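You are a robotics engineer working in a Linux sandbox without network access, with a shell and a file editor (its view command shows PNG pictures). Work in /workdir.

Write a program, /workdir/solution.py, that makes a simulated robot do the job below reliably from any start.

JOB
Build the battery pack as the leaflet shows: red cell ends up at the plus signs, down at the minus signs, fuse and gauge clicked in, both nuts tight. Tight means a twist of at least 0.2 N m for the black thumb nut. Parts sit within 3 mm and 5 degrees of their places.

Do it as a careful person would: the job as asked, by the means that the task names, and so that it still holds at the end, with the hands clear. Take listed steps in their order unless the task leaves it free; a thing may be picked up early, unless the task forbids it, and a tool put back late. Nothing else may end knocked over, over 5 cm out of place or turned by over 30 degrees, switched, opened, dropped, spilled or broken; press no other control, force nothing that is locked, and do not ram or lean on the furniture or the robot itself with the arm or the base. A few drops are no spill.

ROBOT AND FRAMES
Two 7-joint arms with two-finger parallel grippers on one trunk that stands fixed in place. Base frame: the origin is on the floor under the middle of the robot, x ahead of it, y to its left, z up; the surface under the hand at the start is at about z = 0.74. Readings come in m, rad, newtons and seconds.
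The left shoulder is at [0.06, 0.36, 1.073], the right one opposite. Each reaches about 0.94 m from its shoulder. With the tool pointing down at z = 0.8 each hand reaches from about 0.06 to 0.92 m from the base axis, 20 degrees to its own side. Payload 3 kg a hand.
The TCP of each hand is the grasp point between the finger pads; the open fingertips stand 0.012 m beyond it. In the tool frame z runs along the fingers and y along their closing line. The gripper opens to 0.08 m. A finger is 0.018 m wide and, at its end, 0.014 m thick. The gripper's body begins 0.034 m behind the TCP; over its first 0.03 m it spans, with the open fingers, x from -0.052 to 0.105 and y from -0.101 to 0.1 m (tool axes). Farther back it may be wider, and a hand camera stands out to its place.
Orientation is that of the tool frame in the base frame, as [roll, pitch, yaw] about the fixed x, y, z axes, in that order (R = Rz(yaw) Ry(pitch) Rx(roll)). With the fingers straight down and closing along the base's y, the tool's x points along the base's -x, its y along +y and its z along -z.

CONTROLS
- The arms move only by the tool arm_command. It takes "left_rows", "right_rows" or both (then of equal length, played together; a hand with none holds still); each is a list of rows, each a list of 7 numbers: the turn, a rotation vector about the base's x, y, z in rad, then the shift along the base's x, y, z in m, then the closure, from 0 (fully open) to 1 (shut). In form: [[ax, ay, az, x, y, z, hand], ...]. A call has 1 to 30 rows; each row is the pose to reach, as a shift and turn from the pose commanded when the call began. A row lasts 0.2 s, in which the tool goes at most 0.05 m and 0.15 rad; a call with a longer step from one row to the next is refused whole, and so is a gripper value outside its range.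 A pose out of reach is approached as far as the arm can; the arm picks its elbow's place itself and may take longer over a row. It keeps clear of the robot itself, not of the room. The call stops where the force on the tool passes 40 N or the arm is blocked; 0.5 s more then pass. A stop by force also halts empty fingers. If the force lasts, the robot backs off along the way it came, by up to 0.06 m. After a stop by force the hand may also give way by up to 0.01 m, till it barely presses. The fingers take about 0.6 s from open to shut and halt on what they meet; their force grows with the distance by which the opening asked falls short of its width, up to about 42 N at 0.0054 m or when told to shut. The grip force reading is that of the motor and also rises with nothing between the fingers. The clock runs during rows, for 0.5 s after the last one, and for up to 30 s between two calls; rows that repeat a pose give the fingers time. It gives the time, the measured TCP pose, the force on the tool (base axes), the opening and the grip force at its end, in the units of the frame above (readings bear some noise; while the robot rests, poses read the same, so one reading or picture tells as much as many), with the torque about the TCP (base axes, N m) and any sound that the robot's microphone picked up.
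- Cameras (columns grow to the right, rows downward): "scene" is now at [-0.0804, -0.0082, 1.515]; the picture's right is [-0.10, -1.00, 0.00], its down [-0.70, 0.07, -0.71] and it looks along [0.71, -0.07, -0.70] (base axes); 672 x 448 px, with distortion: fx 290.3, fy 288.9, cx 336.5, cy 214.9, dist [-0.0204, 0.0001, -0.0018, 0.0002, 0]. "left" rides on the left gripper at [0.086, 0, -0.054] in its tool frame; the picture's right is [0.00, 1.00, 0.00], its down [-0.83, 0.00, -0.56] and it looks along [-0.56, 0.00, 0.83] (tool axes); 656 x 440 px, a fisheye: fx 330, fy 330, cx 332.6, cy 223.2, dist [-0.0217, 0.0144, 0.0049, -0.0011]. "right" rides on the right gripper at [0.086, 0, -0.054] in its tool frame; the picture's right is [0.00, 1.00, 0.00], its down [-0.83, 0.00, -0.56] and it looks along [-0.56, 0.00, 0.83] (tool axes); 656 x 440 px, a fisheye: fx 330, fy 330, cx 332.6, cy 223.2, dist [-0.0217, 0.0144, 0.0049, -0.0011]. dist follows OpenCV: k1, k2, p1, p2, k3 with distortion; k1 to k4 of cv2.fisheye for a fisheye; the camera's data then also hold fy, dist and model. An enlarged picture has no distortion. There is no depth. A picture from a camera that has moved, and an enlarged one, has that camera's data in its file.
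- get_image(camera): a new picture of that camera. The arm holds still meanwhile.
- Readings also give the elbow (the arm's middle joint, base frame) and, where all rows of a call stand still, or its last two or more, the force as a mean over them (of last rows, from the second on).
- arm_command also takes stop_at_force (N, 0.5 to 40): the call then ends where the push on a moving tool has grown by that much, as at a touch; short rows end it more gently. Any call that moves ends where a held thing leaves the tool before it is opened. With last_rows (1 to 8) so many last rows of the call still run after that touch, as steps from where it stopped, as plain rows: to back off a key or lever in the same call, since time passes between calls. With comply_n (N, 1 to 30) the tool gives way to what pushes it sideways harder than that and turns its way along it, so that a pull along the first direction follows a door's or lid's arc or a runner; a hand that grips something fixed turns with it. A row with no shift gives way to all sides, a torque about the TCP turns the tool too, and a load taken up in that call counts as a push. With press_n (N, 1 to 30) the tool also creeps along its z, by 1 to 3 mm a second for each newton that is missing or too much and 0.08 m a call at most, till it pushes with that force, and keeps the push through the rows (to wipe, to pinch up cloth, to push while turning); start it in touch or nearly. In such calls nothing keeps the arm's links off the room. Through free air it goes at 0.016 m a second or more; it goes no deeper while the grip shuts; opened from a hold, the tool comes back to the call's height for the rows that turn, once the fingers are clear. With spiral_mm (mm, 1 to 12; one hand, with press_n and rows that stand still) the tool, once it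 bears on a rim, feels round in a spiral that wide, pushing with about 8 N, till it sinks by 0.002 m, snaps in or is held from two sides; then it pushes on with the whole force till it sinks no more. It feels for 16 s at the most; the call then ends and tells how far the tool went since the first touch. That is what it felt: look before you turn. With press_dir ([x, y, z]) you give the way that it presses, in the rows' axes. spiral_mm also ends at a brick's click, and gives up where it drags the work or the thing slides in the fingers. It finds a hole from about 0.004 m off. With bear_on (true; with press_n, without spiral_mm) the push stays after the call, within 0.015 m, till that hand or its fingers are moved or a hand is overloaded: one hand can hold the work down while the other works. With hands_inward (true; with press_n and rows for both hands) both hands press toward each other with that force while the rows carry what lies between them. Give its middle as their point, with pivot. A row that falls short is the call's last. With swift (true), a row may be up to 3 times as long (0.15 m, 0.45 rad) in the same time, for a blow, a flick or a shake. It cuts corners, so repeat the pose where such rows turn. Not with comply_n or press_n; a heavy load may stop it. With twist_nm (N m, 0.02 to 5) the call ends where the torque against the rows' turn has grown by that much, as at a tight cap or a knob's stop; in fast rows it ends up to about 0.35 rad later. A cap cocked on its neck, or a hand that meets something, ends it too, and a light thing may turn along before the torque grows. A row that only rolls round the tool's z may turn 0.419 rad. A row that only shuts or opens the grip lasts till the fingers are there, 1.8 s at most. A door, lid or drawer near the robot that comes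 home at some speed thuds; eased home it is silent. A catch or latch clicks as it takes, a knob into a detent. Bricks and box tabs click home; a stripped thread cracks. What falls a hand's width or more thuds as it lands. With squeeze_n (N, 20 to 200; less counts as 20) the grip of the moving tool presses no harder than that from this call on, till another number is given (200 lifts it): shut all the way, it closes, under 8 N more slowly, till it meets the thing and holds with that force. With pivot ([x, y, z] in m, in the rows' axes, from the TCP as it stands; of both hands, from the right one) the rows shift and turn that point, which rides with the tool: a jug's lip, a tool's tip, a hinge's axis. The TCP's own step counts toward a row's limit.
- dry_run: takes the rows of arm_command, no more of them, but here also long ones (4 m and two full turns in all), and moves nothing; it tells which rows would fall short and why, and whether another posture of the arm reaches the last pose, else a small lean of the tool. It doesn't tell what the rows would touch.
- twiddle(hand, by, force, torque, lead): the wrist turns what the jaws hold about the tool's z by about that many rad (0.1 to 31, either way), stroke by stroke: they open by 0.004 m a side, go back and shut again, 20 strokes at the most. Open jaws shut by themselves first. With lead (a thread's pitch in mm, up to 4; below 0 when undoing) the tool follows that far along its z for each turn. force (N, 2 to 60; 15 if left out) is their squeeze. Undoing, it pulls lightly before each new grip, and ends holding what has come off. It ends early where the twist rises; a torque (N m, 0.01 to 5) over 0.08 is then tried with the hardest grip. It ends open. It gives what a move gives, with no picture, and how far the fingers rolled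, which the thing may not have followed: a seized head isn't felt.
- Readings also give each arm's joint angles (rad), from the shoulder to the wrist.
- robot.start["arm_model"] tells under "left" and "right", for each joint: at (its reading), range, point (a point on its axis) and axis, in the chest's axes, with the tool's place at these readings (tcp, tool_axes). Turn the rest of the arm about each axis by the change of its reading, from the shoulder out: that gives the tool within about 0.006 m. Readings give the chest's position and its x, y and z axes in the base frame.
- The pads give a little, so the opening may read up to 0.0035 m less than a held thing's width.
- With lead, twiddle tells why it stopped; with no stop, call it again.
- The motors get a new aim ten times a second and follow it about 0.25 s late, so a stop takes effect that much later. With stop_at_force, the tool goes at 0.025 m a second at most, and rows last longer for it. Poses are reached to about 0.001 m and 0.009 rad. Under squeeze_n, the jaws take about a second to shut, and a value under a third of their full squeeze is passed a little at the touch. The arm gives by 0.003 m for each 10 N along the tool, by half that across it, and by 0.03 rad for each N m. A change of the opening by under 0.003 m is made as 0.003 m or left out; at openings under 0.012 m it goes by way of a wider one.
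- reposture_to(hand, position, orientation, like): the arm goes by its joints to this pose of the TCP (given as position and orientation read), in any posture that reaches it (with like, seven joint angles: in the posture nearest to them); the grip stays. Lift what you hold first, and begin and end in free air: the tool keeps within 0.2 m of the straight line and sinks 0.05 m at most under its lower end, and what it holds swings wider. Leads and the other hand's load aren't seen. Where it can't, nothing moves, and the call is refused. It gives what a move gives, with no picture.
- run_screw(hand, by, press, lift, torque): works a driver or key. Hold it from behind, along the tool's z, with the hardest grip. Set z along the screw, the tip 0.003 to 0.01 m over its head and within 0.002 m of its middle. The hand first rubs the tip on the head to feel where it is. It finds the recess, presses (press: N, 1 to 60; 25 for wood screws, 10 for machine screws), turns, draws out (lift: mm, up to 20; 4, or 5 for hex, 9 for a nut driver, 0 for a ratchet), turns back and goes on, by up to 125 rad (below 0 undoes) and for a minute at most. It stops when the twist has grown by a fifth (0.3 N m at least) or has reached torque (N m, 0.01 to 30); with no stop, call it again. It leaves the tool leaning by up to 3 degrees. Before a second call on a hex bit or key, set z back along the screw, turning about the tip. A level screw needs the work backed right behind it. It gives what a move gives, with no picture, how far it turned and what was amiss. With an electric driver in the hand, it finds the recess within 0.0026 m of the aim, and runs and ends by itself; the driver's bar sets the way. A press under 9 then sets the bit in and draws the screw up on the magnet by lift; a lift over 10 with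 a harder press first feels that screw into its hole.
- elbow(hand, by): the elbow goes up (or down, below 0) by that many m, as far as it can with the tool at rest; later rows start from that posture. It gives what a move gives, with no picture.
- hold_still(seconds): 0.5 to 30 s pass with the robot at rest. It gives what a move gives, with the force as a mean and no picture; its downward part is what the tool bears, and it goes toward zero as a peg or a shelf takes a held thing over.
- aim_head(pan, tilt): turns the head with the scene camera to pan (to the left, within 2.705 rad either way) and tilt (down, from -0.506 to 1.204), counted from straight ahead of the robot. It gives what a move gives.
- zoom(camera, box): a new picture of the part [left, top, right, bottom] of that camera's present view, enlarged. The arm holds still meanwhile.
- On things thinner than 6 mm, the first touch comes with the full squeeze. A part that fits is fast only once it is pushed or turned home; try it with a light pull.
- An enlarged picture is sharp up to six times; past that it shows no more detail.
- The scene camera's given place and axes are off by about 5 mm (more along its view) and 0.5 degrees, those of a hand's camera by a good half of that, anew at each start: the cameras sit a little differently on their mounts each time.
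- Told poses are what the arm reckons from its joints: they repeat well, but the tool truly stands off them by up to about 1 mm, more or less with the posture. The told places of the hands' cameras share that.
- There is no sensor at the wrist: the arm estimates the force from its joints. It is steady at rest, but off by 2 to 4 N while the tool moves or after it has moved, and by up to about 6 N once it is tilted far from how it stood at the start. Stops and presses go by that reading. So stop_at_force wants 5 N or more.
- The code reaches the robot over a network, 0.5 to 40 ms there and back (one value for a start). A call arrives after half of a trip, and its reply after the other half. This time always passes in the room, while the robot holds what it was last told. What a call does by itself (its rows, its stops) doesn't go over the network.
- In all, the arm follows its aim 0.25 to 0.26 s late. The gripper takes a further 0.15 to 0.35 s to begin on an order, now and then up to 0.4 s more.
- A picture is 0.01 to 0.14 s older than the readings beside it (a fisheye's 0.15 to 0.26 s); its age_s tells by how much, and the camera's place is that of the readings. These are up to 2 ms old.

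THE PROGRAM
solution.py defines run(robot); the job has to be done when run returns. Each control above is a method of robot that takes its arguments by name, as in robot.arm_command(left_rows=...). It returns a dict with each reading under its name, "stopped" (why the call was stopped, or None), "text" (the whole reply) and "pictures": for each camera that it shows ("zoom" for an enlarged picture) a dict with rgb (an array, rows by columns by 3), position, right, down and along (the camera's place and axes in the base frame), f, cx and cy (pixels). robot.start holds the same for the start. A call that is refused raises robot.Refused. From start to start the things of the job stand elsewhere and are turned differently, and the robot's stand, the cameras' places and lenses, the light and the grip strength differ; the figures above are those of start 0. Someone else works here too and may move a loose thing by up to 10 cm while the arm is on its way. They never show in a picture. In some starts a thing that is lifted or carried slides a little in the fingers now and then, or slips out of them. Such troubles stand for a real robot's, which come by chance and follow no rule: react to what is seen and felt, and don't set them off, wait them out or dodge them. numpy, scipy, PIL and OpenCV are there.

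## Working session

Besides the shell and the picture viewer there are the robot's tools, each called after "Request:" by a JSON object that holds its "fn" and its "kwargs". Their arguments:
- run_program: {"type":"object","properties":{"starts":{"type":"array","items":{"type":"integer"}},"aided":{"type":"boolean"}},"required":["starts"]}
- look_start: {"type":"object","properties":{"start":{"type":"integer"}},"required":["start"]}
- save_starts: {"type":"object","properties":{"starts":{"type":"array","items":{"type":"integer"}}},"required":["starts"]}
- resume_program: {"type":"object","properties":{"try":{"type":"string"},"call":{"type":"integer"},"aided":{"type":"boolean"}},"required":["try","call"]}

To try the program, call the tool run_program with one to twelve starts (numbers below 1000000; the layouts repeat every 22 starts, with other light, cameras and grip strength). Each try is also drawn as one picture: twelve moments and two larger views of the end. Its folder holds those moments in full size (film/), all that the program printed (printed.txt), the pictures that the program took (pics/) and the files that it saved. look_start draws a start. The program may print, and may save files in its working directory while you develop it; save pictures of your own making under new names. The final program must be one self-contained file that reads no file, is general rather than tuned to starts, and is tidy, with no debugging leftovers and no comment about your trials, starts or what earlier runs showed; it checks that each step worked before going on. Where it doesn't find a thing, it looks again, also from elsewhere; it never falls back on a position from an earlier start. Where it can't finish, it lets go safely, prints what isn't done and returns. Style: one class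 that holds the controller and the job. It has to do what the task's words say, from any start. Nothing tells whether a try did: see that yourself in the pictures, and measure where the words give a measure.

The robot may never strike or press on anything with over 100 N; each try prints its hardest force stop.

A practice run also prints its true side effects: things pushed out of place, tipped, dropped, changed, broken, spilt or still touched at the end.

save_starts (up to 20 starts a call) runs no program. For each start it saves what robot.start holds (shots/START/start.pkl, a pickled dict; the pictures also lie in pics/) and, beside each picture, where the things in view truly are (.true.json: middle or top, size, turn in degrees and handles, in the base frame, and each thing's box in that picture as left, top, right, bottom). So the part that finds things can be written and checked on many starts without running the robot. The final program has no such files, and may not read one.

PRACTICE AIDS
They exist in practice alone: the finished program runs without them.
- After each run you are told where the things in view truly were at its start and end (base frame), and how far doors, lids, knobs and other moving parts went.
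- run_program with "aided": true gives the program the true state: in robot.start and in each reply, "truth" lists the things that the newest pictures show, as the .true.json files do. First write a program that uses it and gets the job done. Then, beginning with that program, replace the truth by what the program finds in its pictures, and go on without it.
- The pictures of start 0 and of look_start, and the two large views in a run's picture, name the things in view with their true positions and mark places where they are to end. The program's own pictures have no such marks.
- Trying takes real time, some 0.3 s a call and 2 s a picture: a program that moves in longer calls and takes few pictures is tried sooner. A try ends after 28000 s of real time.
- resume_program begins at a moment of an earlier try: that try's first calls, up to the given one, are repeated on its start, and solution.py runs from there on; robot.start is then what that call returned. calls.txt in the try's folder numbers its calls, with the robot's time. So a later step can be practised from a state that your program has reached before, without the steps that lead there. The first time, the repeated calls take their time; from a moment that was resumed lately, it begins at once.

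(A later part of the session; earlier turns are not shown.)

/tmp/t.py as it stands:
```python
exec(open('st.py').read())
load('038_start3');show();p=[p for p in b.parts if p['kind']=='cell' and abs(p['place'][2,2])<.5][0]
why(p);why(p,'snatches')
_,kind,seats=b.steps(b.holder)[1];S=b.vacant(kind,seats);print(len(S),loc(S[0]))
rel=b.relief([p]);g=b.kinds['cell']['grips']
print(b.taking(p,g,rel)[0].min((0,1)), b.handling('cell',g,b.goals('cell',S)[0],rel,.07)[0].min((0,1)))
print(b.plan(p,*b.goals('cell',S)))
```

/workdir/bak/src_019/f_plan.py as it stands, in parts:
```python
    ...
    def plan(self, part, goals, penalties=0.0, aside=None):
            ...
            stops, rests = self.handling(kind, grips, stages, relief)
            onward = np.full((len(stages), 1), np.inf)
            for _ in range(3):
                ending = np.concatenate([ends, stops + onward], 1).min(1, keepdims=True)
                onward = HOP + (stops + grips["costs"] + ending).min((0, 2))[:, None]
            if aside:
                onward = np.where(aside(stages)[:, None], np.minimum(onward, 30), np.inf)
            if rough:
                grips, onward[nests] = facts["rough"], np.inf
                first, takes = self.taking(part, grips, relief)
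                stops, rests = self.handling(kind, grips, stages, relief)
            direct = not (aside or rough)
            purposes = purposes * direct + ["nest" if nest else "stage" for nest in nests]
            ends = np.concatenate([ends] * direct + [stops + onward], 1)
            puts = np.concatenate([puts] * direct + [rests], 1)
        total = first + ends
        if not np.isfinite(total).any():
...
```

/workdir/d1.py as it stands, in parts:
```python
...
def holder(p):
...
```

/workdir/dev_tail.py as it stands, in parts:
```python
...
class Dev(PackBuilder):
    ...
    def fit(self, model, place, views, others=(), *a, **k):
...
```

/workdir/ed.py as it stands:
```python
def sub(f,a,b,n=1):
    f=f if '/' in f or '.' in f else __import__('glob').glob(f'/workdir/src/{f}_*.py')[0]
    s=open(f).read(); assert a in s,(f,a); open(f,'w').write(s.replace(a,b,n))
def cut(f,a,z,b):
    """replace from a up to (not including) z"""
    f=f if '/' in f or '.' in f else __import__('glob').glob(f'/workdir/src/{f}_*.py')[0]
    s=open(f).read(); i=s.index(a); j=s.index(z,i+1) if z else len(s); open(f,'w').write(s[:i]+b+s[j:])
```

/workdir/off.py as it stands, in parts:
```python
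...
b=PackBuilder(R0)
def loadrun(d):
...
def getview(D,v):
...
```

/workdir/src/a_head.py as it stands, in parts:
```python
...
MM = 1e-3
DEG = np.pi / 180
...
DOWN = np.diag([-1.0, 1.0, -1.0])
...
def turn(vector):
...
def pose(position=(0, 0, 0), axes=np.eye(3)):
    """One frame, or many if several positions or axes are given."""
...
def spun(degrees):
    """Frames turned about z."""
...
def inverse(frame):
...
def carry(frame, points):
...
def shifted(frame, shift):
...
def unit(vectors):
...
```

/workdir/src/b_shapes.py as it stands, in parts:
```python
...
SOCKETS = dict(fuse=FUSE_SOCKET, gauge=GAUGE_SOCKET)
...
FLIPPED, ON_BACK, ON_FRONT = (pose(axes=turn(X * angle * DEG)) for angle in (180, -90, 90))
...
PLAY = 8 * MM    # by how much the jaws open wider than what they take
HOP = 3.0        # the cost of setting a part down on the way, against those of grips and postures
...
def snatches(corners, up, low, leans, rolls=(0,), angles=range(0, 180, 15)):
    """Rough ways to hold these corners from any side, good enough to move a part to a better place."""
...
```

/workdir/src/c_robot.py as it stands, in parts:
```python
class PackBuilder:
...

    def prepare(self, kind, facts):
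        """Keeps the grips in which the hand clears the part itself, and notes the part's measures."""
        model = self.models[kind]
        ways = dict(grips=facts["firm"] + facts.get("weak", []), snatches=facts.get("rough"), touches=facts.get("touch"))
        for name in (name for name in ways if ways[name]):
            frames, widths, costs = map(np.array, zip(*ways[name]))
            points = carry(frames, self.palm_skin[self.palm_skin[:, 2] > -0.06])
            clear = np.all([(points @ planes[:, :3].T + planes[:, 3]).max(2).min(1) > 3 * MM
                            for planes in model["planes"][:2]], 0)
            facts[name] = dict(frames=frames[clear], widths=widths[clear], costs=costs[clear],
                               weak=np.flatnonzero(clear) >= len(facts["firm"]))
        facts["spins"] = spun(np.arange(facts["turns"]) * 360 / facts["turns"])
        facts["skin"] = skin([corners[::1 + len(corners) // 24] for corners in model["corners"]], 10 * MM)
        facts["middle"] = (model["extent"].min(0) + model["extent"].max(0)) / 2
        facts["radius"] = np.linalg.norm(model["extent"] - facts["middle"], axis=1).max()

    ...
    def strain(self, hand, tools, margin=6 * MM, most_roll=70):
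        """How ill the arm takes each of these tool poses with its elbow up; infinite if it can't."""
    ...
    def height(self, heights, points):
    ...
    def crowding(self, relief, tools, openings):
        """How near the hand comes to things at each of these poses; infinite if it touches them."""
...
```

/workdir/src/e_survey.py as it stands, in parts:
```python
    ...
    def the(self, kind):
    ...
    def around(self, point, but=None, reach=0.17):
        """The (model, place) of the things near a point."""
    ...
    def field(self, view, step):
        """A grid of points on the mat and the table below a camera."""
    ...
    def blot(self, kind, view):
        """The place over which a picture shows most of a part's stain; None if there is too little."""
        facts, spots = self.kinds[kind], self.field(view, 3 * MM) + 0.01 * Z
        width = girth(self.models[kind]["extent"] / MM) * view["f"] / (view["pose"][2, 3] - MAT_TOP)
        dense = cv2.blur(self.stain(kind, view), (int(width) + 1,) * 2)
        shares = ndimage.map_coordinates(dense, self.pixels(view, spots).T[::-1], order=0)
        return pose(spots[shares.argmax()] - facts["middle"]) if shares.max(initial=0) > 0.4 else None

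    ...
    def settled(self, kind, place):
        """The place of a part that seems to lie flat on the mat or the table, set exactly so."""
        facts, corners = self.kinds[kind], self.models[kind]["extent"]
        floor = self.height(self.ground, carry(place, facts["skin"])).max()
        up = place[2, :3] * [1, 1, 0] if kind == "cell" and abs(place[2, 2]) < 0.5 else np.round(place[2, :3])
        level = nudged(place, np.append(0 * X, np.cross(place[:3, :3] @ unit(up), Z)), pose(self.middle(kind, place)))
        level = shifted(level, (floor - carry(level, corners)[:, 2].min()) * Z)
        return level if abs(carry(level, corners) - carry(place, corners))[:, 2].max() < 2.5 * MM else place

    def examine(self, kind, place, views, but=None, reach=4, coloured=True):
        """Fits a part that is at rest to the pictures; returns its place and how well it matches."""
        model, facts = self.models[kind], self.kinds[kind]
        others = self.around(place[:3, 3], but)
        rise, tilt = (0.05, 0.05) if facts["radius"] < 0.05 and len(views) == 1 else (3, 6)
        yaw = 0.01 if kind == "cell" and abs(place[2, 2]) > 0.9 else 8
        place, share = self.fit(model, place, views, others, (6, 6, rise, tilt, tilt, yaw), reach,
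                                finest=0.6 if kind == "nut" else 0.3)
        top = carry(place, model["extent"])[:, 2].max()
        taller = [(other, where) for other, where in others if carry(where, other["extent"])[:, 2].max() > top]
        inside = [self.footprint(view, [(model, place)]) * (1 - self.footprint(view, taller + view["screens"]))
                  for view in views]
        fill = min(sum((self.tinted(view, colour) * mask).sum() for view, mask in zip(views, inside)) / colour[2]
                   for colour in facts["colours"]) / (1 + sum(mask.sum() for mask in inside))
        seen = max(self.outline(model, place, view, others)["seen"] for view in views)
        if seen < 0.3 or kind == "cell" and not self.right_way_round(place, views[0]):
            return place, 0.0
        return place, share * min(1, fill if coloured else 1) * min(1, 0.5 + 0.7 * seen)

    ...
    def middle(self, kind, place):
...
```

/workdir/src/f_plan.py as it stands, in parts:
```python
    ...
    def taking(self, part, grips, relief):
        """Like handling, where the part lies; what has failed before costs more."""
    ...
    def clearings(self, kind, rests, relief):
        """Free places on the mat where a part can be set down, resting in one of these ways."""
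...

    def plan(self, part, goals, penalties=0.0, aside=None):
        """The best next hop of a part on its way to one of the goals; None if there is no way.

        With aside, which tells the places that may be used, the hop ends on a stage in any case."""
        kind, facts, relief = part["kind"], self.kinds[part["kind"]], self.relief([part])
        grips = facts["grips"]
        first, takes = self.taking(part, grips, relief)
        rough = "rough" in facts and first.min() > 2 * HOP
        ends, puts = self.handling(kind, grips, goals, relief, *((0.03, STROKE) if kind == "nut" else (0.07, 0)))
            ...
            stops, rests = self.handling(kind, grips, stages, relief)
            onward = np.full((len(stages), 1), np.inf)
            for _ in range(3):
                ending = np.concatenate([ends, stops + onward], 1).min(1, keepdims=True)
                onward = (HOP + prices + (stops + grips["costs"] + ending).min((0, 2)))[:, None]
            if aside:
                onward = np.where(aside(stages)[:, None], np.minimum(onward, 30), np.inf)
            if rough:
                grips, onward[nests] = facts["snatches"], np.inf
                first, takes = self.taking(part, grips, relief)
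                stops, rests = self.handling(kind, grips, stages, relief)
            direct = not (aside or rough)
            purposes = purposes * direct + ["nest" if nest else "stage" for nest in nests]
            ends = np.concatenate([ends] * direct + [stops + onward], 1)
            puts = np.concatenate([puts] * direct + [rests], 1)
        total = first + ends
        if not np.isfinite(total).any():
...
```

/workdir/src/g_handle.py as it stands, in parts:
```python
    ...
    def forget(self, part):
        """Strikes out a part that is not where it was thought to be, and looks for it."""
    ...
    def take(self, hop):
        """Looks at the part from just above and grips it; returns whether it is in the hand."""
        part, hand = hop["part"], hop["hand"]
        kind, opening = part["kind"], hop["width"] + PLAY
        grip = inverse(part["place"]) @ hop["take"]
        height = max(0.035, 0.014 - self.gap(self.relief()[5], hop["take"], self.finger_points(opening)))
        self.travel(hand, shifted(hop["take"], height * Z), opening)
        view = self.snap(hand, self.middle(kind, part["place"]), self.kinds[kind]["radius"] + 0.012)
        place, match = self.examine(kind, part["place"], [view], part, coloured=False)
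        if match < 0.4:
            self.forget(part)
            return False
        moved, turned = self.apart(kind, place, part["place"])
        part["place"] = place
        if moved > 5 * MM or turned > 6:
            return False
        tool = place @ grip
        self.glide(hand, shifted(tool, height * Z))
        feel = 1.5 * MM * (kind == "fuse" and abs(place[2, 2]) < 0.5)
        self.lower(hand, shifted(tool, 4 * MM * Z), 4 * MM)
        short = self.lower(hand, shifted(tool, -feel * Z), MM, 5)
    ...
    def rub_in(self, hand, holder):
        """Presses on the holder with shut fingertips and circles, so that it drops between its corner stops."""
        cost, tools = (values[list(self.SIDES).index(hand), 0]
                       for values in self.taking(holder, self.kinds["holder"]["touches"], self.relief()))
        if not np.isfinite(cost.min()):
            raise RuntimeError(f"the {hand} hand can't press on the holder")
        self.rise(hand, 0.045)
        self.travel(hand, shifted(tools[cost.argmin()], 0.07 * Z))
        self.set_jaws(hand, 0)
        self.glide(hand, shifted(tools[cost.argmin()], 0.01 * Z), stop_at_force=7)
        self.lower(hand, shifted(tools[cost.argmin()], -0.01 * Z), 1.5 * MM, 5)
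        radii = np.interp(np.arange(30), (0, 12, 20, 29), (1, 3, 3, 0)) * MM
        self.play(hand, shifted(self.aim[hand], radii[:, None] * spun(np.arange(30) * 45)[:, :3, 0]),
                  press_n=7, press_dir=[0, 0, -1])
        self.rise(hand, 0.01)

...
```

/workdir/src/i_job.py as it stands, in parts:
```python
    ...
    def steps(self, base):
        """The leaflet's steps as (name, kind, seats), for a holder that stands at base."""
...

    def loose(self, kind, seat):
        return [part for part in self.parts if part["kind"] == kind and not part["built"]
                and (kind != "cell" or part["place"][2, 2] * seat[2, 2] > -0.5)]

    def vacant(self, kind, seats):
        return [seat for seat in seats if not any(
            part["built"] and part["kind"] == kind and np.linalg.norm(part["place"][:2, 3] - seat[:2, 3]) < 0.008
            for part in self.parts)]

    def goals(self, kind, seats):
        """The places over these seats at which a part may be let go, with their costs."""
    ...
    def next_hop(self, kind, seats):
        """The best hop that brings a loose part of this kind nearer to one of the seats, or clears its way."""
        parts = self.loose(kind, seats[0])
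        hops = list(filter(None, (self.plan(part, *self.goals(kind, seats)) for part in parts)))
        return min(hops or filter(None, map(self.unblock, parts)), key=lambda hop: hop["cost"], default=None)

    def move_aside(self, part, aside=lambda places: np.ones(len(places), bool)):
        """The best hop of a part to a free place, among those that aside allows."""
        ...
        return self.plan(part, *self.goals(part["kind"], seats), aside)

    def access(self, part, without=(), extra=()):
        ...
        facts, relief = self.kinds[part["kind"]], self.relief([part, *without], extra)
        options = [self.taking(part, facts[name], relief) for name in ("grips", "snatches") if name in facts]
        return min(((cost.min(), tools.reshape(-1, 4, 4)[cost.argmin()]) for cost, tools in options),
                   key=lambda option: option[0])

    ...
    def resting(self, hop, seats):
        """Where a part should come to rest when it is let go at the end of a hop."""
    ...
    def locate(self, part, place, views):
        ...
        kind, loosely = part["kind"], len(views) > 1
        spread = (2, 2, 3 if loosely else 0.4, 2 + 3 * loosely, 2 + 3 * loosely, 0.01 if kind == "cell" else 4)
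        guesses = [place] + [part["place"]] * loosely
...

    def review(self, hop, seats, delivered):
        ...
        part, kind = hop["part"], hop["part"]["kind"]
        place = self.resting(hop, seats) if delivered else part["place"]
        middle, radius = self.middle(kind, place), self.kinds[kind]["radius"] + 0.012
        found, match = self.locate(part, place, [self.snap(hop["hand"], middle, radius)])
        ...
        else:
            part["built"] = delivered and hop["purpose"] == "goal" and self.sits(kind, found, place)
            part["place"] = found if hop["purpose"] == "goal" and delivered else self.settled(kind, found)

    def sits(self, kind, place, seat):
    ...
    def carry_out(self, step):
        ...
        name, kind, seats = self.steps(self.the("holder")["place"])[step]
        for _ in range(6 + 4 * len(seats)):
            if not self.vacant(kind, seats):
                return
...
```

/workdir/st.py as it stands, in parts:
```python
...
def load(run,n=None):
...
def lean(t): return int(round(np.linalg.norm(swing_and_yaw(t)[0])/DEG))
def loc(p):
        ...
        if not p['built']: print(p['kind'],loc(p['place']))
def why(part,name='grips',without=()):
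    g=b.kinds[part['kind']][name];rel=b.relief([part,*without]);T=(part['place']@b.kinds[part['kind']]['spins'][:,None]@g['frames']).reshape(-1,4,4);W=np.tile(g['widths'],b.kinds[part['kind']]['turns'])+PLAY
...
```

```bash
cd /workdir && export OMP_NUM_THREADS=1 && python - <<'E'
from ed import *
sub('e','''        up = place[2, :3] * [1, 1, 0] if kind == "cell" and abs(place[2, 2]) < 0.5 else np.round(place[2, :3])
''','''        if kind == "cell" and abs(place[2, 2]) < 0.99:
            place = place @ spun(np.arctan2(place[2, 1], place[2, 0]) / DEG)
        up = np.round(place[2, :3])
''')
sub('i','0.01 if kind == "cell" else 4)','4)')
E
cat >> /tmp/t.py <<'E'
p['place']=b.settled('cell',p['place']);why(p);h=b.plan(p,*b.goals('cell',S));print(h['purpose'],h['cost'],h['rough'],lean(h['take']))
for s,n in ((0,158),(7,145),(9,74),(10,47)):
    pass
E
python /tmp/t.py | tail -3; grep -B3 -A12 "the gauge slipped" runs/038_start0/log.txt | grep -v "fit " | cut -c1-200|head -12; grep -B8 "FORGET nut" runs/038_start5/log.txt runs/038_start8/log.txt | cut -d/ -f3- | cut -c1-150 | head -24
```

```text
left grips reach 83 of 128 ['L38 s2.3 f2.2 p2.5', 'L52 s2.6 f-1.9 p5.1', 'L38 s0.1 f2.2 p-2.4', 'L40 s1.1 f-4.6 p4.1', 'L40 s1.0 f-4.6 p-0.1', 'L47 s2.0 f-4.6 p4.1', 'L40 s1.3 f-4.6 p8.7', 'L40 s1.2 f-4.6 p-0.1']
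right grips reach 54 of 128 ['L38 s0.7 f2.2 p2.5', 'L45 s1.3 f2.2 p9.6', 'L38 s0.6 f2.2 p2.5', 'L38 s1.5 f2.2 p26.3', 'L45 s1.5 f2.2 p17.6', 'L44 s1.4 f-1.8 p14.9', 'L38 s0.0 f2.2 p-2.4', 'L40 s0.1 f-4.6 p8.7']
stage 16.38815991325453 False 38
[338 593s]   lower  short -0.26 xy [0.2 0.3] F [-0.1 -0.9  0.7]
[339 594s]   jaws 0.00 -> 12.20
[340 597s]   reply: the held thing left the tool {'heard': 'thud'}
PRINT the gauge slipped out of the fingers
[342 600s]   jaws 30.00 -> 29.90
[344 601s]   locate v 344 0.13 [-22.8 -19.8 125.1] tilt 1.0 yaw 11.0 off 0.70
[348 610s]   locate v 346 348 0.07 [-23.5 -19.6 125.9] tilt 2.6 yaw 10.1 off 0.63
[348 610s] FORGET gauge [-23.4 -19.7 125.3] tilt 1.2 yaw 9.8
PRINT FORGET gauge [-23.4 -19.7 125.3] tilt 1.2 yaw 9.8
log.txt-[512 937s]   reply: the torque grew by the amount asked {}
log.txt-[513 938s]   strokes -0.06(5,2) 0.00(4,-0) -0.08(5,-1) -0.07(6,0) -0.16(5,0) -0.08(2,0) -0.06(2,1) 0.03(4,-1) 0.10(3,0) -0.01(1,0) -0.09(4,0) 
log.txt-[514 938s]   jaws 33.20 -> 33.00
log.txt-[516 940s]   locate v 516 0.62 [ 61.3   0.5 110.7] tilt 0.3 yaw 115.9 off 0.85
log.txt-[516 940s]   ended [ 61.3   0.5 110.7] tilt 0.3 yaw 115.9 built
log.txt-[516 940s] STATE 516 
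log.txt-[516 940s] HOP nut right goal  cost 0.32 lean 14 14 from [278.  110.5   0. ] tilt 0.0 yaw 106.5 real 1104
log.txt-[518 946s]     fit nut v 518 0.27 moved [ 3.6 -1.3  0. ] [0.  0.  0.4]
log.txt:[518 946s] FORGET nut [278.  110.5   0. ] tilt 0.0 yaw 106.5
log.txt:PRINT FORGET nut [278.  110.5   0. ] tilt 0.0 yaw 106.5
log.txt-[520 948s]   now nut [278.1 111.    0. ] tilt 0.0 yaw 106.3 missing []
log.txt-PRINT   now nut [278.1 111.    0. ] tilt 0.0 yaw 106.3 missing []
log.txt-[520 948s]   ended [278.  110.5   0. ] tilt 0.0 yaw 106.5 
log.txt-[520 948s] STATE 520 
log.txt-[520 948s] HOP nut right goal  cost 0.34 lean 14 14 from [278.1 111.    0. ] tilt 0.0 yaw 106.3 real 1110
log.txt-[522 950s]     fit nut v 522 0.31 moved [ 3.9 -0.7  0. ] [-0.  -0.  -0.1]
log.txt:[522 950s] FORGET nut [278.1 111.    0. ] tilt 0.0 yaw 106.3
log.txt:PRINT FORGET nut [278.1 111.    0. ] tilt 0.0 yaw 106.3
--
log.txt-[483 910s]   reply: the torque grew by the amount asked {}
log.txt-[484 911s]   strokes 0.18(3,4) 0.10(3,1) -0.02(2,4) 0.06(4,0) 0.15(4,3) 0.03(3,4) 0.05(2,1) 0.13(5,4) 0.05(3,2) 0.07(1,3) 0.10(3,2) 0.08(3,5) 
log.txt-[485 912s]   jaws 33.20 -> 33.10
log.txt-[487 914s]   locate v 487 0.63 [ 61.8   0.7 110.7] tilt 0.5 yaw 107.9 off 0.72
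log.txt-[487 914s]   ended [ 61.8   0.7 110.7] tilt 0.5 yaw 107.9 built
```

```bash
cd /workdir && export OMP_NUM_THREADS=1 && grep -hE "fit nut" runs/038_start*/log.txt | awk '{printf "%s ", $7}'; grep -A3 -E "HOP nut" runs/038_start8/log.txt | cut -c1-140 | tail -9; python vf.py 038_start5 518,522,526 3 420 crop
```

```text
0.66 0.54 0.63 0.66 0.65 0.27 0.31 0.42 0.67 0.68 0.66 0.66 0.67 0.33 0.64 0.69 0.65 [487 914s] HOP nut right goal  cost 1.29 lean 22 22 from [395.   53.2  -7.9] tilt 0.1 yaw 99.7 real 1116
[490 922s]     fit nut v 490 0.33 moved [-0.5 -0.4  0. ] [0.  0.  2.3]
[490 922s] FORGET nut [395.   53.2  -7.9] tilt 0.1 yaw 99.7
PRINT FORGET nut [395.   53.2  -7.9] tilt 0.1 yaw 99.7
--
[496 932s] HOP nut right goal  cost 0.03 lean 8 0 from [393.5  52.2  -6. ] tilt 8.5 yaw 102.8 real 1128
[498 936s]     fit nut v 498 0.64 moved [-0.  -0.1 -0. ] [-0.   0.   0.3]
[500 939s]   lower  short 0.22 xy [ 0.5 -0.4] F [ 3.2 -0.1  0.3]
[501 941s]   lower  short -0.28 xy [-0.3 -0.1] F [ 1.   1.  -0.1]
```

View /workdir/v/a.png

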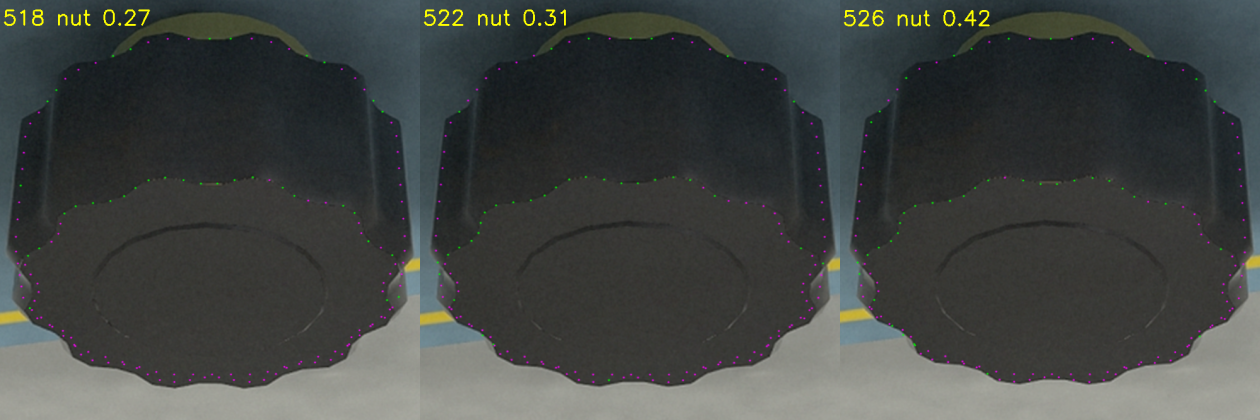

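```bash
cd /workdir && export OMP_NUM_THREADS=1 && sed -n '/^\[524 /,/^\[54[0-9] /p' runs/038_start5/log.txt | cut -c1-170 | head -14; cat > /tmp/t.py <<'E'
exec(open('st.py').read())
for run,st,ns in (('038_start5',516,(518,522,526)),('038_start8',487,(490,498)),('038_start7',None,None),('038_start6',None,None)):
    D=loadrun(run);load(run,st)
    for f in D['fits']:
        if f['kind']=='nut' and len(f['view'])==1 and f['start'][2,3]<.76:
            v=getview(D,f['view'][0]);p,s=b.fit(b.models['nut'],f['place'],[v],(),(6,6,6,.05,.05,8),3,finest=.6)
            p,s=b.fit(b.models['nut'],p,[v],(),(6,6,6,.05,.05,8),3,finest=.6)
            print(run,f['view'],round(f['share'],2),'->',round(s,2),loc(p),'from',loc(f['start']),'lean',lean(v['tool']),'age',v['age'],'sight',unit(p[:3,3]-v['pose'][:3,3]),np.linalg.norm(p[:3,3]-v['pose'][:3,3]))
E
python /tmp/t.py
```

```text
[524 952s]   now nut [278.1 110.9   0. ] tilt 0.0 yaw 106.0 missing []
PRINT   now nut [278.1 110.9   0. ] tilt 0.0 yaw 106.0 missing []
[524 952s]   ended [278.1 111.    0. ] tilt 0.0 yaw 106.3 
[524 952s] STATE 524 
[524 952s] HOP nut right goal  cost 0.34 lean 14 14 from [278.1 110.9   0. ] tilt 0.0 yaw 106.0 real 1114
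[526 954s]     fit nut v 526 0.42 moved [ 2.5 -0.8  0. ] [-0.  -0.   0.1]
[528 957s]   lower  short 0.38 xy [0.1 0.5] F [ 1.4  2.2 -1.2]
[529 958s]   lower  short 0.38 xy [0.4 0.2] F [ 0.9  1.7 -2.3]
[530 960s]   jaws 0.00 -> 25.10
[532 964s]   grip nut v 532 best 0.66 n 15 moved [ 2.  -0.5 -2.1] [-0.2 -0.2 -0.2]
[532 964s]     fit holder v 532 0.95 moved [0.3 0.4 0.7] [-0. -0. -0.]
[534 970s]   lower STOP short 3.48 xy [0.2 0.7] F [ 0.6  0.  -0.3]
[535 972s]   reply: the torque grew by the amount asked {}
[595 1124s]   reply: the torque grew by the amount asked {}
038_start5 [419] 0.65 -> 0.7 [448.5 -74.1  -7.2] tilt 0.0 yaw 99.0 from [449.2 -74.8  -7.9] tilt 0.0 yaw 99.4 lean 0 age 0.213 sight [ 0.5   0.41 -0.76] 0.1312830817758076
038_start5 [518] 0.27 -> 0.7 [278.8 111.5   2.1] tilt 0.0 yaw 106.4 from [278.  110.5   0. ] tilt 0.0 yaw 106.5 lean 14 age 0.217 sight [ 0.75 -0.18 -0.64] 0.12395358655889567
038_start5 [522] 0.31 -> 0.7 [278.1 112.5   1.9] tilt 0.0 yaw 106.4 from [278.1 111.    0. ] tilt 0.0 yaw 106.3 lean 14 age 0.24 sight [ 0.74 -0.19 -0.64] 0.12400513798751932
038_start5 [526] 0.42 -> 0.7 [278.3 111.5   1.4] tilt 0.0 yaw 106.4 from [278.1 110.9   0. ] tilt 0.0 yaw 106.0 lean 14 age 0.242 sight [ 0.74 -0.2  -0.64] 0.1240858021663944
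038_start8 [390] 0.67 -> 0.67 [278.3 -46.8  -0.1] tilt 0.1 yaw 91.8 from [278.8 -47.1   0. ] tilt 0.1 yaw 91.4 lean 0 age 0.172 sight [ 0.29  0.57 -0.77] 0.14143062599688352
038_start8 [490] 0.33 -> 0.34 [395.1  52.6  -7.3] tilt 0.1 yaw 102.1 from [395.   53.2  -7.9] tilt 0.1 yaw 99.7 lean 22 age 0.169 sight [ 0.07 -0.39 -0.92] 0.15164628760488316
038_start8 [498] 0.64 -> 0.64 [393.5  52.4  -6.2] tilt 8.5 yaw 103.0 from [393.5  52.2  -6. ] tilt 8.5 yaw 102.8 lean 9 age 0.182 sight [ 0.61  0.23 -0.76] 0.14092651843746953
038_start7 [402] 0.66 -> 0.68 [332.5 -29.6   0.5] tilt 0.1 yaw 115.2 from [333.1 -29.9   0. ] tilt 0.1 yaw 115.0 lean 0 age 0.201 sight [ 0.57  0.27 -0.77] 0.13267113923308088
038_start7 [497] 0.66 -> 0.67 [356.4 -98.7   0.3] tilt 0.1 yaw 109.8 from [356.4 -98.9   0. ] tilt 0.1 yaw 109.9 lean 0 age 0.216 sight [ 0.6   0.22 -0.77] 0.13196488806763979
038_start6 [384] 0.67 -> 0.67 [296.5 -38.   -0.3] tilt 0.1 yaw 93.6 from [297.2 -39.1   0. ] tilt 0.1 yaw 94.0 lean 0 age 0.191 sight [ 0.54  0.36 -0.76] 0.13937125935540742
038_start6 [479] 0.68 -> 0.71 [448.9 -50.8  -7.9] tilt 0.1 yaw 100.3 from [449.5 -51.6  -8.6] tilt 0.1 yaw 100.8 lean 0 age 0.179 sight [ 0.5   0.42 -0.76] 0.13835216187296084
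```

```bash
cd /workdir && export OMP_NUM_THREADS=1 && python - <<'E'
from ed import *
cut('e','    def examine(self','        yaw = 0.01','''    def examine(self, kind, place, views, but=None, reach=4, coloured=True, freely=False):
        """Fits a part that is at rest to the pictures; returns its place and how well it matches."""
        model, facts = self.models[kind], self.kinds[kind]
        others = self.around(place[:3, 3], but)
        rise, tilt = (3, 6) if freely or facts["radius"] > 0.05 or len(views) > 1 else (0.05, 0.05)
''')
sub('g','''        if match < 0.4:
            self.forget(part)
            return False
''','''        if match < 0.55:
            looser = self.examine(kind, part["place"], [view], part, coloured=False, freely=True)
            place, match = looser if looser[1] > match + 0.15 else (place, match)
        if match < 0.4:
            self.forget(part)
            return False
''')
E
grep -E "^\[2(0[6-9]|10) " runs/038_start10/log.txt | cut -c1-150; python vf.py 038_start10 209,216,221,223 4 390
```

```text
[206 380s]   locate v 206 0.80 [ 1.2  0.2 80.6] tilt 0.3 yaw -0.0 off 1.24
[206 380s]   ended [ 1.2  0.2 80.6] tilt 0.3 yaw -0.0 built
[206 380s] STATE 206 
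[206 380s] HOP fuse right stage  cost 12.46 lean 15 15 from [170.2  45.7   2.7] tilt 90.0 yaw 98.2 real 508
[209 389s]     fit fuse v 209 0.59 moved [0.3 2.4 0. ] [-0.   0.   0.3]
```

View /workdir/v/a.png

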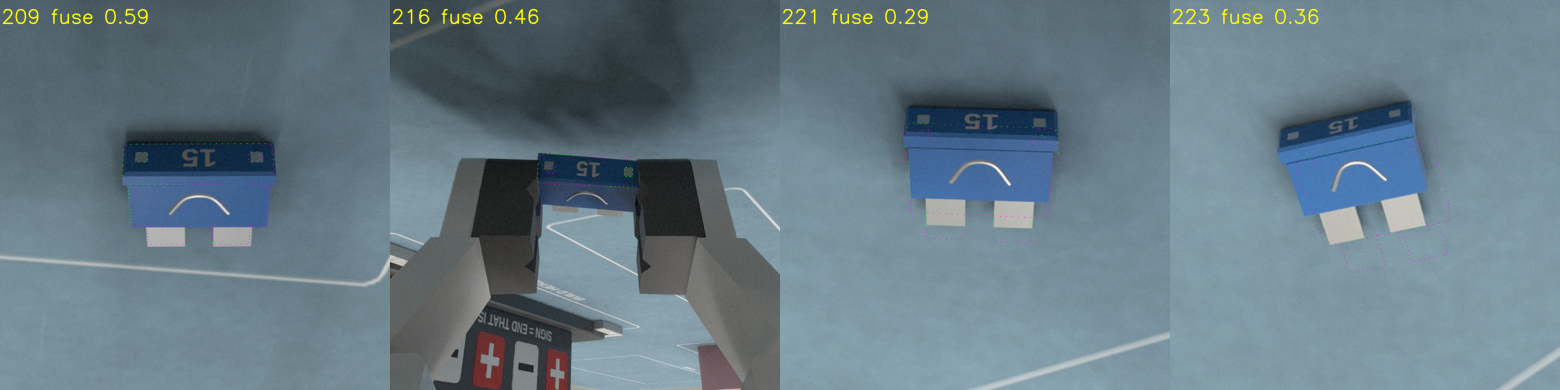

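```bash
cd /workdir && export OMP_NUM_THREADS=1 && python - <<'E'
from ed import *
sub('g','if match < 0.55:','if match < 0.7:')
cut('c','    def prepare(self','        facts["spins"]','''    def sift(self, kind, grips, firm=0):
        """Keeps the grips in which the hand clears the part itself; all but the first few are weak ones."""
        frames, widths, costs = map(np.array, zip(*grips))
        points = carry(frames, self.palm_skin[self.palm_skin[:, 2] > -0.06])
        clear = (widths < 0.08 - PLAY) & np.all([(points @ planes[:, :3].T + planes[:, 3]).max(2).min(1) > 3 * MM
                                                 for planes in self.models[kind]["planes"][:2]], 0)
        return dict(frames=frames[clear], widths=widths[clear], costs=costs[clear], weak=np.flatnonzero(clear) >= firm)

    def prepare(self, kind, facts):
        """Notes a part's grips and measures."""
        model = self.models[kind]
        facts["grips"] = self.sift(kind, facts["firm"] + facts.get("weak", []), len(facts["firm"]))
        facts.update({name: self.sift(kind, facts[name]) for name in ("rough", "touch") if name in facts})
''')
sub('f','facts["snatches"]','facts["rough"]')
sub('g','["touches"]','["touch"]')
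sub('f','''    def plan(self''','''    def askew(self, kind, places):
        """By how many degrees a part at each of these places is tilted from the nearest of its proper rests."""
        facts = self.kinds[kind]
        ups = (np.array(facts["rests"] + facts.get("stands", []))[:, None] @ facts["spins"])[..., 2, :3]
        return np.arccos(np.clip((places[..., 2, :3] @ ups.reshape(-1, 3).T).max(-1), -1, 1)) / DEG

    def grabs(self, part):
        """Rough grips across and along a part, whichever way round it lies."""
        kind, axes = part["kind"], pose(axes=part["place"][:3, :3])
        corners, level = carry(axes, self.models[kind]["extent"]) / MM, self.middle(kind, axes)[2] / MM
        angle = cv2.minAreaRect(np.float32(corners[:, :2]))[2]
        return self.sift(kind, [(inverse(axes) @ frame, width, cost + 0.2 * abs(depth - 5))
                                for depth in (8, 5, 3, 1) for frame, width, cost in snatches(
                                    corners, Z, level - depth, (0, 15, -15, 30, -30, 40, -40, 48, -48),
                                    angles=(angle, angle + 90))])

    def turn_over(self, part):
        """A hop that lays a fallen part on a free spot, as nearly the right way up as the hand can turn it."""
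        kind, relief, grips = part["kind"], self.relief([part]), self.grabs(part)
        first, takes = self.taking(part, grips, relief)
        spots = np.unique(self.clearings(kind, [pose()], relief)[:, :2, 3], axis=0)
        yaws, leans = np.mgrid[-180:180:30, -54:55:9].reshape(2, -1) * DEG
        attitudes = pose(axes=turn(np.outer(yaws, Z)) @ turn(np.outer(leans, Y)) @ DOWN)
        options = []
        for side, _, grip in zip(*np.nonzero(np.isfinite(first))):
            hand, hold = list(self.SIDES)[side], inverse(part["place"]) @ takes[side, 0, grip]
            places = attitudes @ inverse(hold)
            tilts = self.askew(kind, places)
            places, tilts = places[tilts < tilts.min() + 12], tilts[tilts < tilts.min() + 12]
            lowest = carry(places, self.models[kind]["extent"])[..., 2].min(1)
            for spot, drop in product(spots[::2], (0, 0.007, 0.015, 0.025)):
                stages = shifted(places, np.append(spot, self.holder[2, 3] + drop) - np.outer(lowest, Z))
                costs = self.strain(hand, stages @ hold) + self.strain(hand, shifted(stages @ hold, 0.05 * Z))
                costs += first[side, 0, grip] + np.maximum(0, tilts - 10) / 3 + 150 * drop
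                options += [(cost, hand, grip, hold, stage) for cost, stage in zip(costs, stages) if cost < np.inf]
        for cost, hand, grip, hold, stage in sorted(options, key=lambda option: option[0])[:8000]:
            if self.crowding(relief, (stage @ hold)[None], grips["widths"][[grip]] + PLAY)[0] < np.inf:
                return dict(part=part, hand=hand, width=grips["widths"][grip], rough=True, cost=cost + 4 * HOP,
                            take=part["place"] @ hold, place=stage, purpose="stage")
        return None

    def plan(self''')
cut('i','    def loose(self','    def vacant(','''    def loose(self, kind, seat):
        """The parts that are yet to be fitted; of the cells, those that stand the wrong way up come last."""
        parts = [part for part in self.parts if part["kind"] == kind and not part["built"]]
        return [part for part in parts if kind != "cell" or part["place"][2, 2] * seat[2, 2] > -0.5] or parts

''')
cut('i','        hops = list(filter(None, (self.plan','    def move_aside','''        for planner in (lambda part: self.plan(part, *self.goals(kind, seats)),
                        lambda part: self.askew(kind, part["place"]) > 10 and self.turn_over(part),
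                        self.unblock, self.turn_over):
            hops = list(filter(None, map(planner, parts)))
            if hops:
                return min(hops, key=lambda hop: hop["cost"])
        return None

''')
sub('i','''        options = [self.taking(part, facts[name], relief) for name in ("grips", "snatches") if name in facts]
''','''        ways = [facts["grips"], facts["rough"] if "rough" in facts else facts["grips"]]
        if self.askew(part["kind"], part["place"]) > 10:
            ways.append(self.grabs(part))
        options = [self.taking(part, grips, relief) for grips in ways]
''')
sub('i','[facts["grips"], facts["rough"] if "rough" in facts else facts["grips"]]','[facts[name] for name in ("grips", "rough") if name in facts]')
sub('i','''        place = self.resting(hop, seats) if delivered else part["place"]
''','''        arrived = delivered or kind not in (*SOCKETS, "nut") and np.linalg.norm((part["place"] - hop["place"])[:2, 3]) < 0.01
        place = self.resting(hop, seats) if arrived else part["place"]
''')
sub('i','''            part["built"] = delivered and hop["purpose"] == "goal" and self.sits(kind, found, place)
            part["place"] = found if hop["purpose"] == "goal" and delivered else self.settled(kind, found)''',
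'''            part["built"] = arrived and hop["purpose"] == "goal" and self.sits(kind, found, place)
            part["place"] = found if arrived and hop["purpose"] == "goal" else self.settled(kind, found)''')
sub('i','range(6 + 4 * len(seats))','range(12 + 4 * len(seats))')
sub('e','''        facts, spots = self.kinds[kind], self.field(view, 3 * MM) + 0.01 * Z
''','''        facts, spots = self.kinds[kind], self.field(view, 3 * MM)
        spots[:, 2] = self.height(self.relief()[5], spots) + 0.008
''')
sub('e','spots[shares.argmax()] - facts["middle"]','spots[(shares + 2 * spots[:, 2]).argmax()] - facts["middle"]')
E
sed -i "s/name='grips'/name='grips'/" st.py
cat > q8.py <<'E'
exec(open('st.py').read())
def chain(part,step,n=8):
    out=[]
    for _ in range(n):
        _,kind,seats=b.steps(b.holder)[step];t=time.time();h=b.next_hop(kind,b.vacant(kind,seats))
        if not h: out.append('NONE');break
        put=h['place']@inverse(h['part']['place'])@h['take'];low=carry(h['place'],b.models[kind]['extent'])[:,2].min()-b.holder[2,3]
        out.append(f"{h['part']['kind'][:3]}{h['hand'][0].upper()}{lean(h['take'])}/{lean(put)}{'~'*int(h['rough'])}>{h['purpose'][0]}({h['cost']:.1f} z{h['place'][2,2]:.1f} ask{b.askew(kind,h['place']):.0f} drop{low*1e3:.0f} {time.time()-t:.0f}s)")
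        h['part'].update(place=b.resting(h,seats),built=h['purpose']=='goal')
        if h['purpose']=='goal' and h['part'] is part or b.askew(kind,h['place'])>1 and h['purpose']=='stage': break
    print(*out)
load('038_start3');p=[p for p in b.parts if p['kind']=='cell' and abs(p['place'][2,2])<.5][0];p['place']=b.settled('cell',p['place']);chain(p,1)
for kind,step,R in (('nut',9,FLIPPED),('nut',9,ON_BACK),('nut',9,pose(axes=turn(X*51*DEG))),('gauge',7,FLIPPED),('gauge',7,ON_BACK@spun(90)),('link',4,FLIPPED),('fuse',6,FLIPPED),('frame',3,FLIPPED),('hood',8,ON_BACK),('board',5,FLIPPED)):
    load('038_start8',0);b.parts=[q for q in b.parts if q['kind']!=kind or q is b.the(kind)];p=b.the(kind)
    q=pose(p['place'][:3,3],(spun(20)@R)[:3,:3]);p['place']=shifted(q,(b.holder[2,3]-carry(q,b.models[kind]['extent'])[:,2].min())*Z);chain(p,step)
E
python q8.py
```

```text
celR38/38>s(16.4 z-0.0 ask0 drop0 1s) celL38/38>s(9.6 z-0.0 ask0 drop-0 1s) celL45/45>n(4.2 z1.0 ask0 drop-0 1s) celR0/0>g(0.0 z1.0 ask0 drop28 0s)
nutR30/54~>s(42.4 z-0.1 ask96 drop7 2s)
nutR40/36~>s(16.4 z1.0 ask14 drop-0 2s)
nutR29/22>g(0.4 z1.0 ask0 drop117 0s)
gauR30/54~>s(14.9 z-0.1 ask6 drop15 11s)
gauR30/54~>s(15.7 z0.0 ask6 drop7 11s)
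linR40/45~>s(45.8 z-0.1 ask95 drop7 9s)
fusL30/54~>s(14.8 z-0.1 ask6 drop15 4s)
fraL30/54~>s(41.6 z-0.1 ask96 drop0 1s)
hooR0/0~>s(38.7 z0.0 ask90 drop0 1s)
boaR40/54~>s(44.2 z0.1 ask86 drop25 1s)
```

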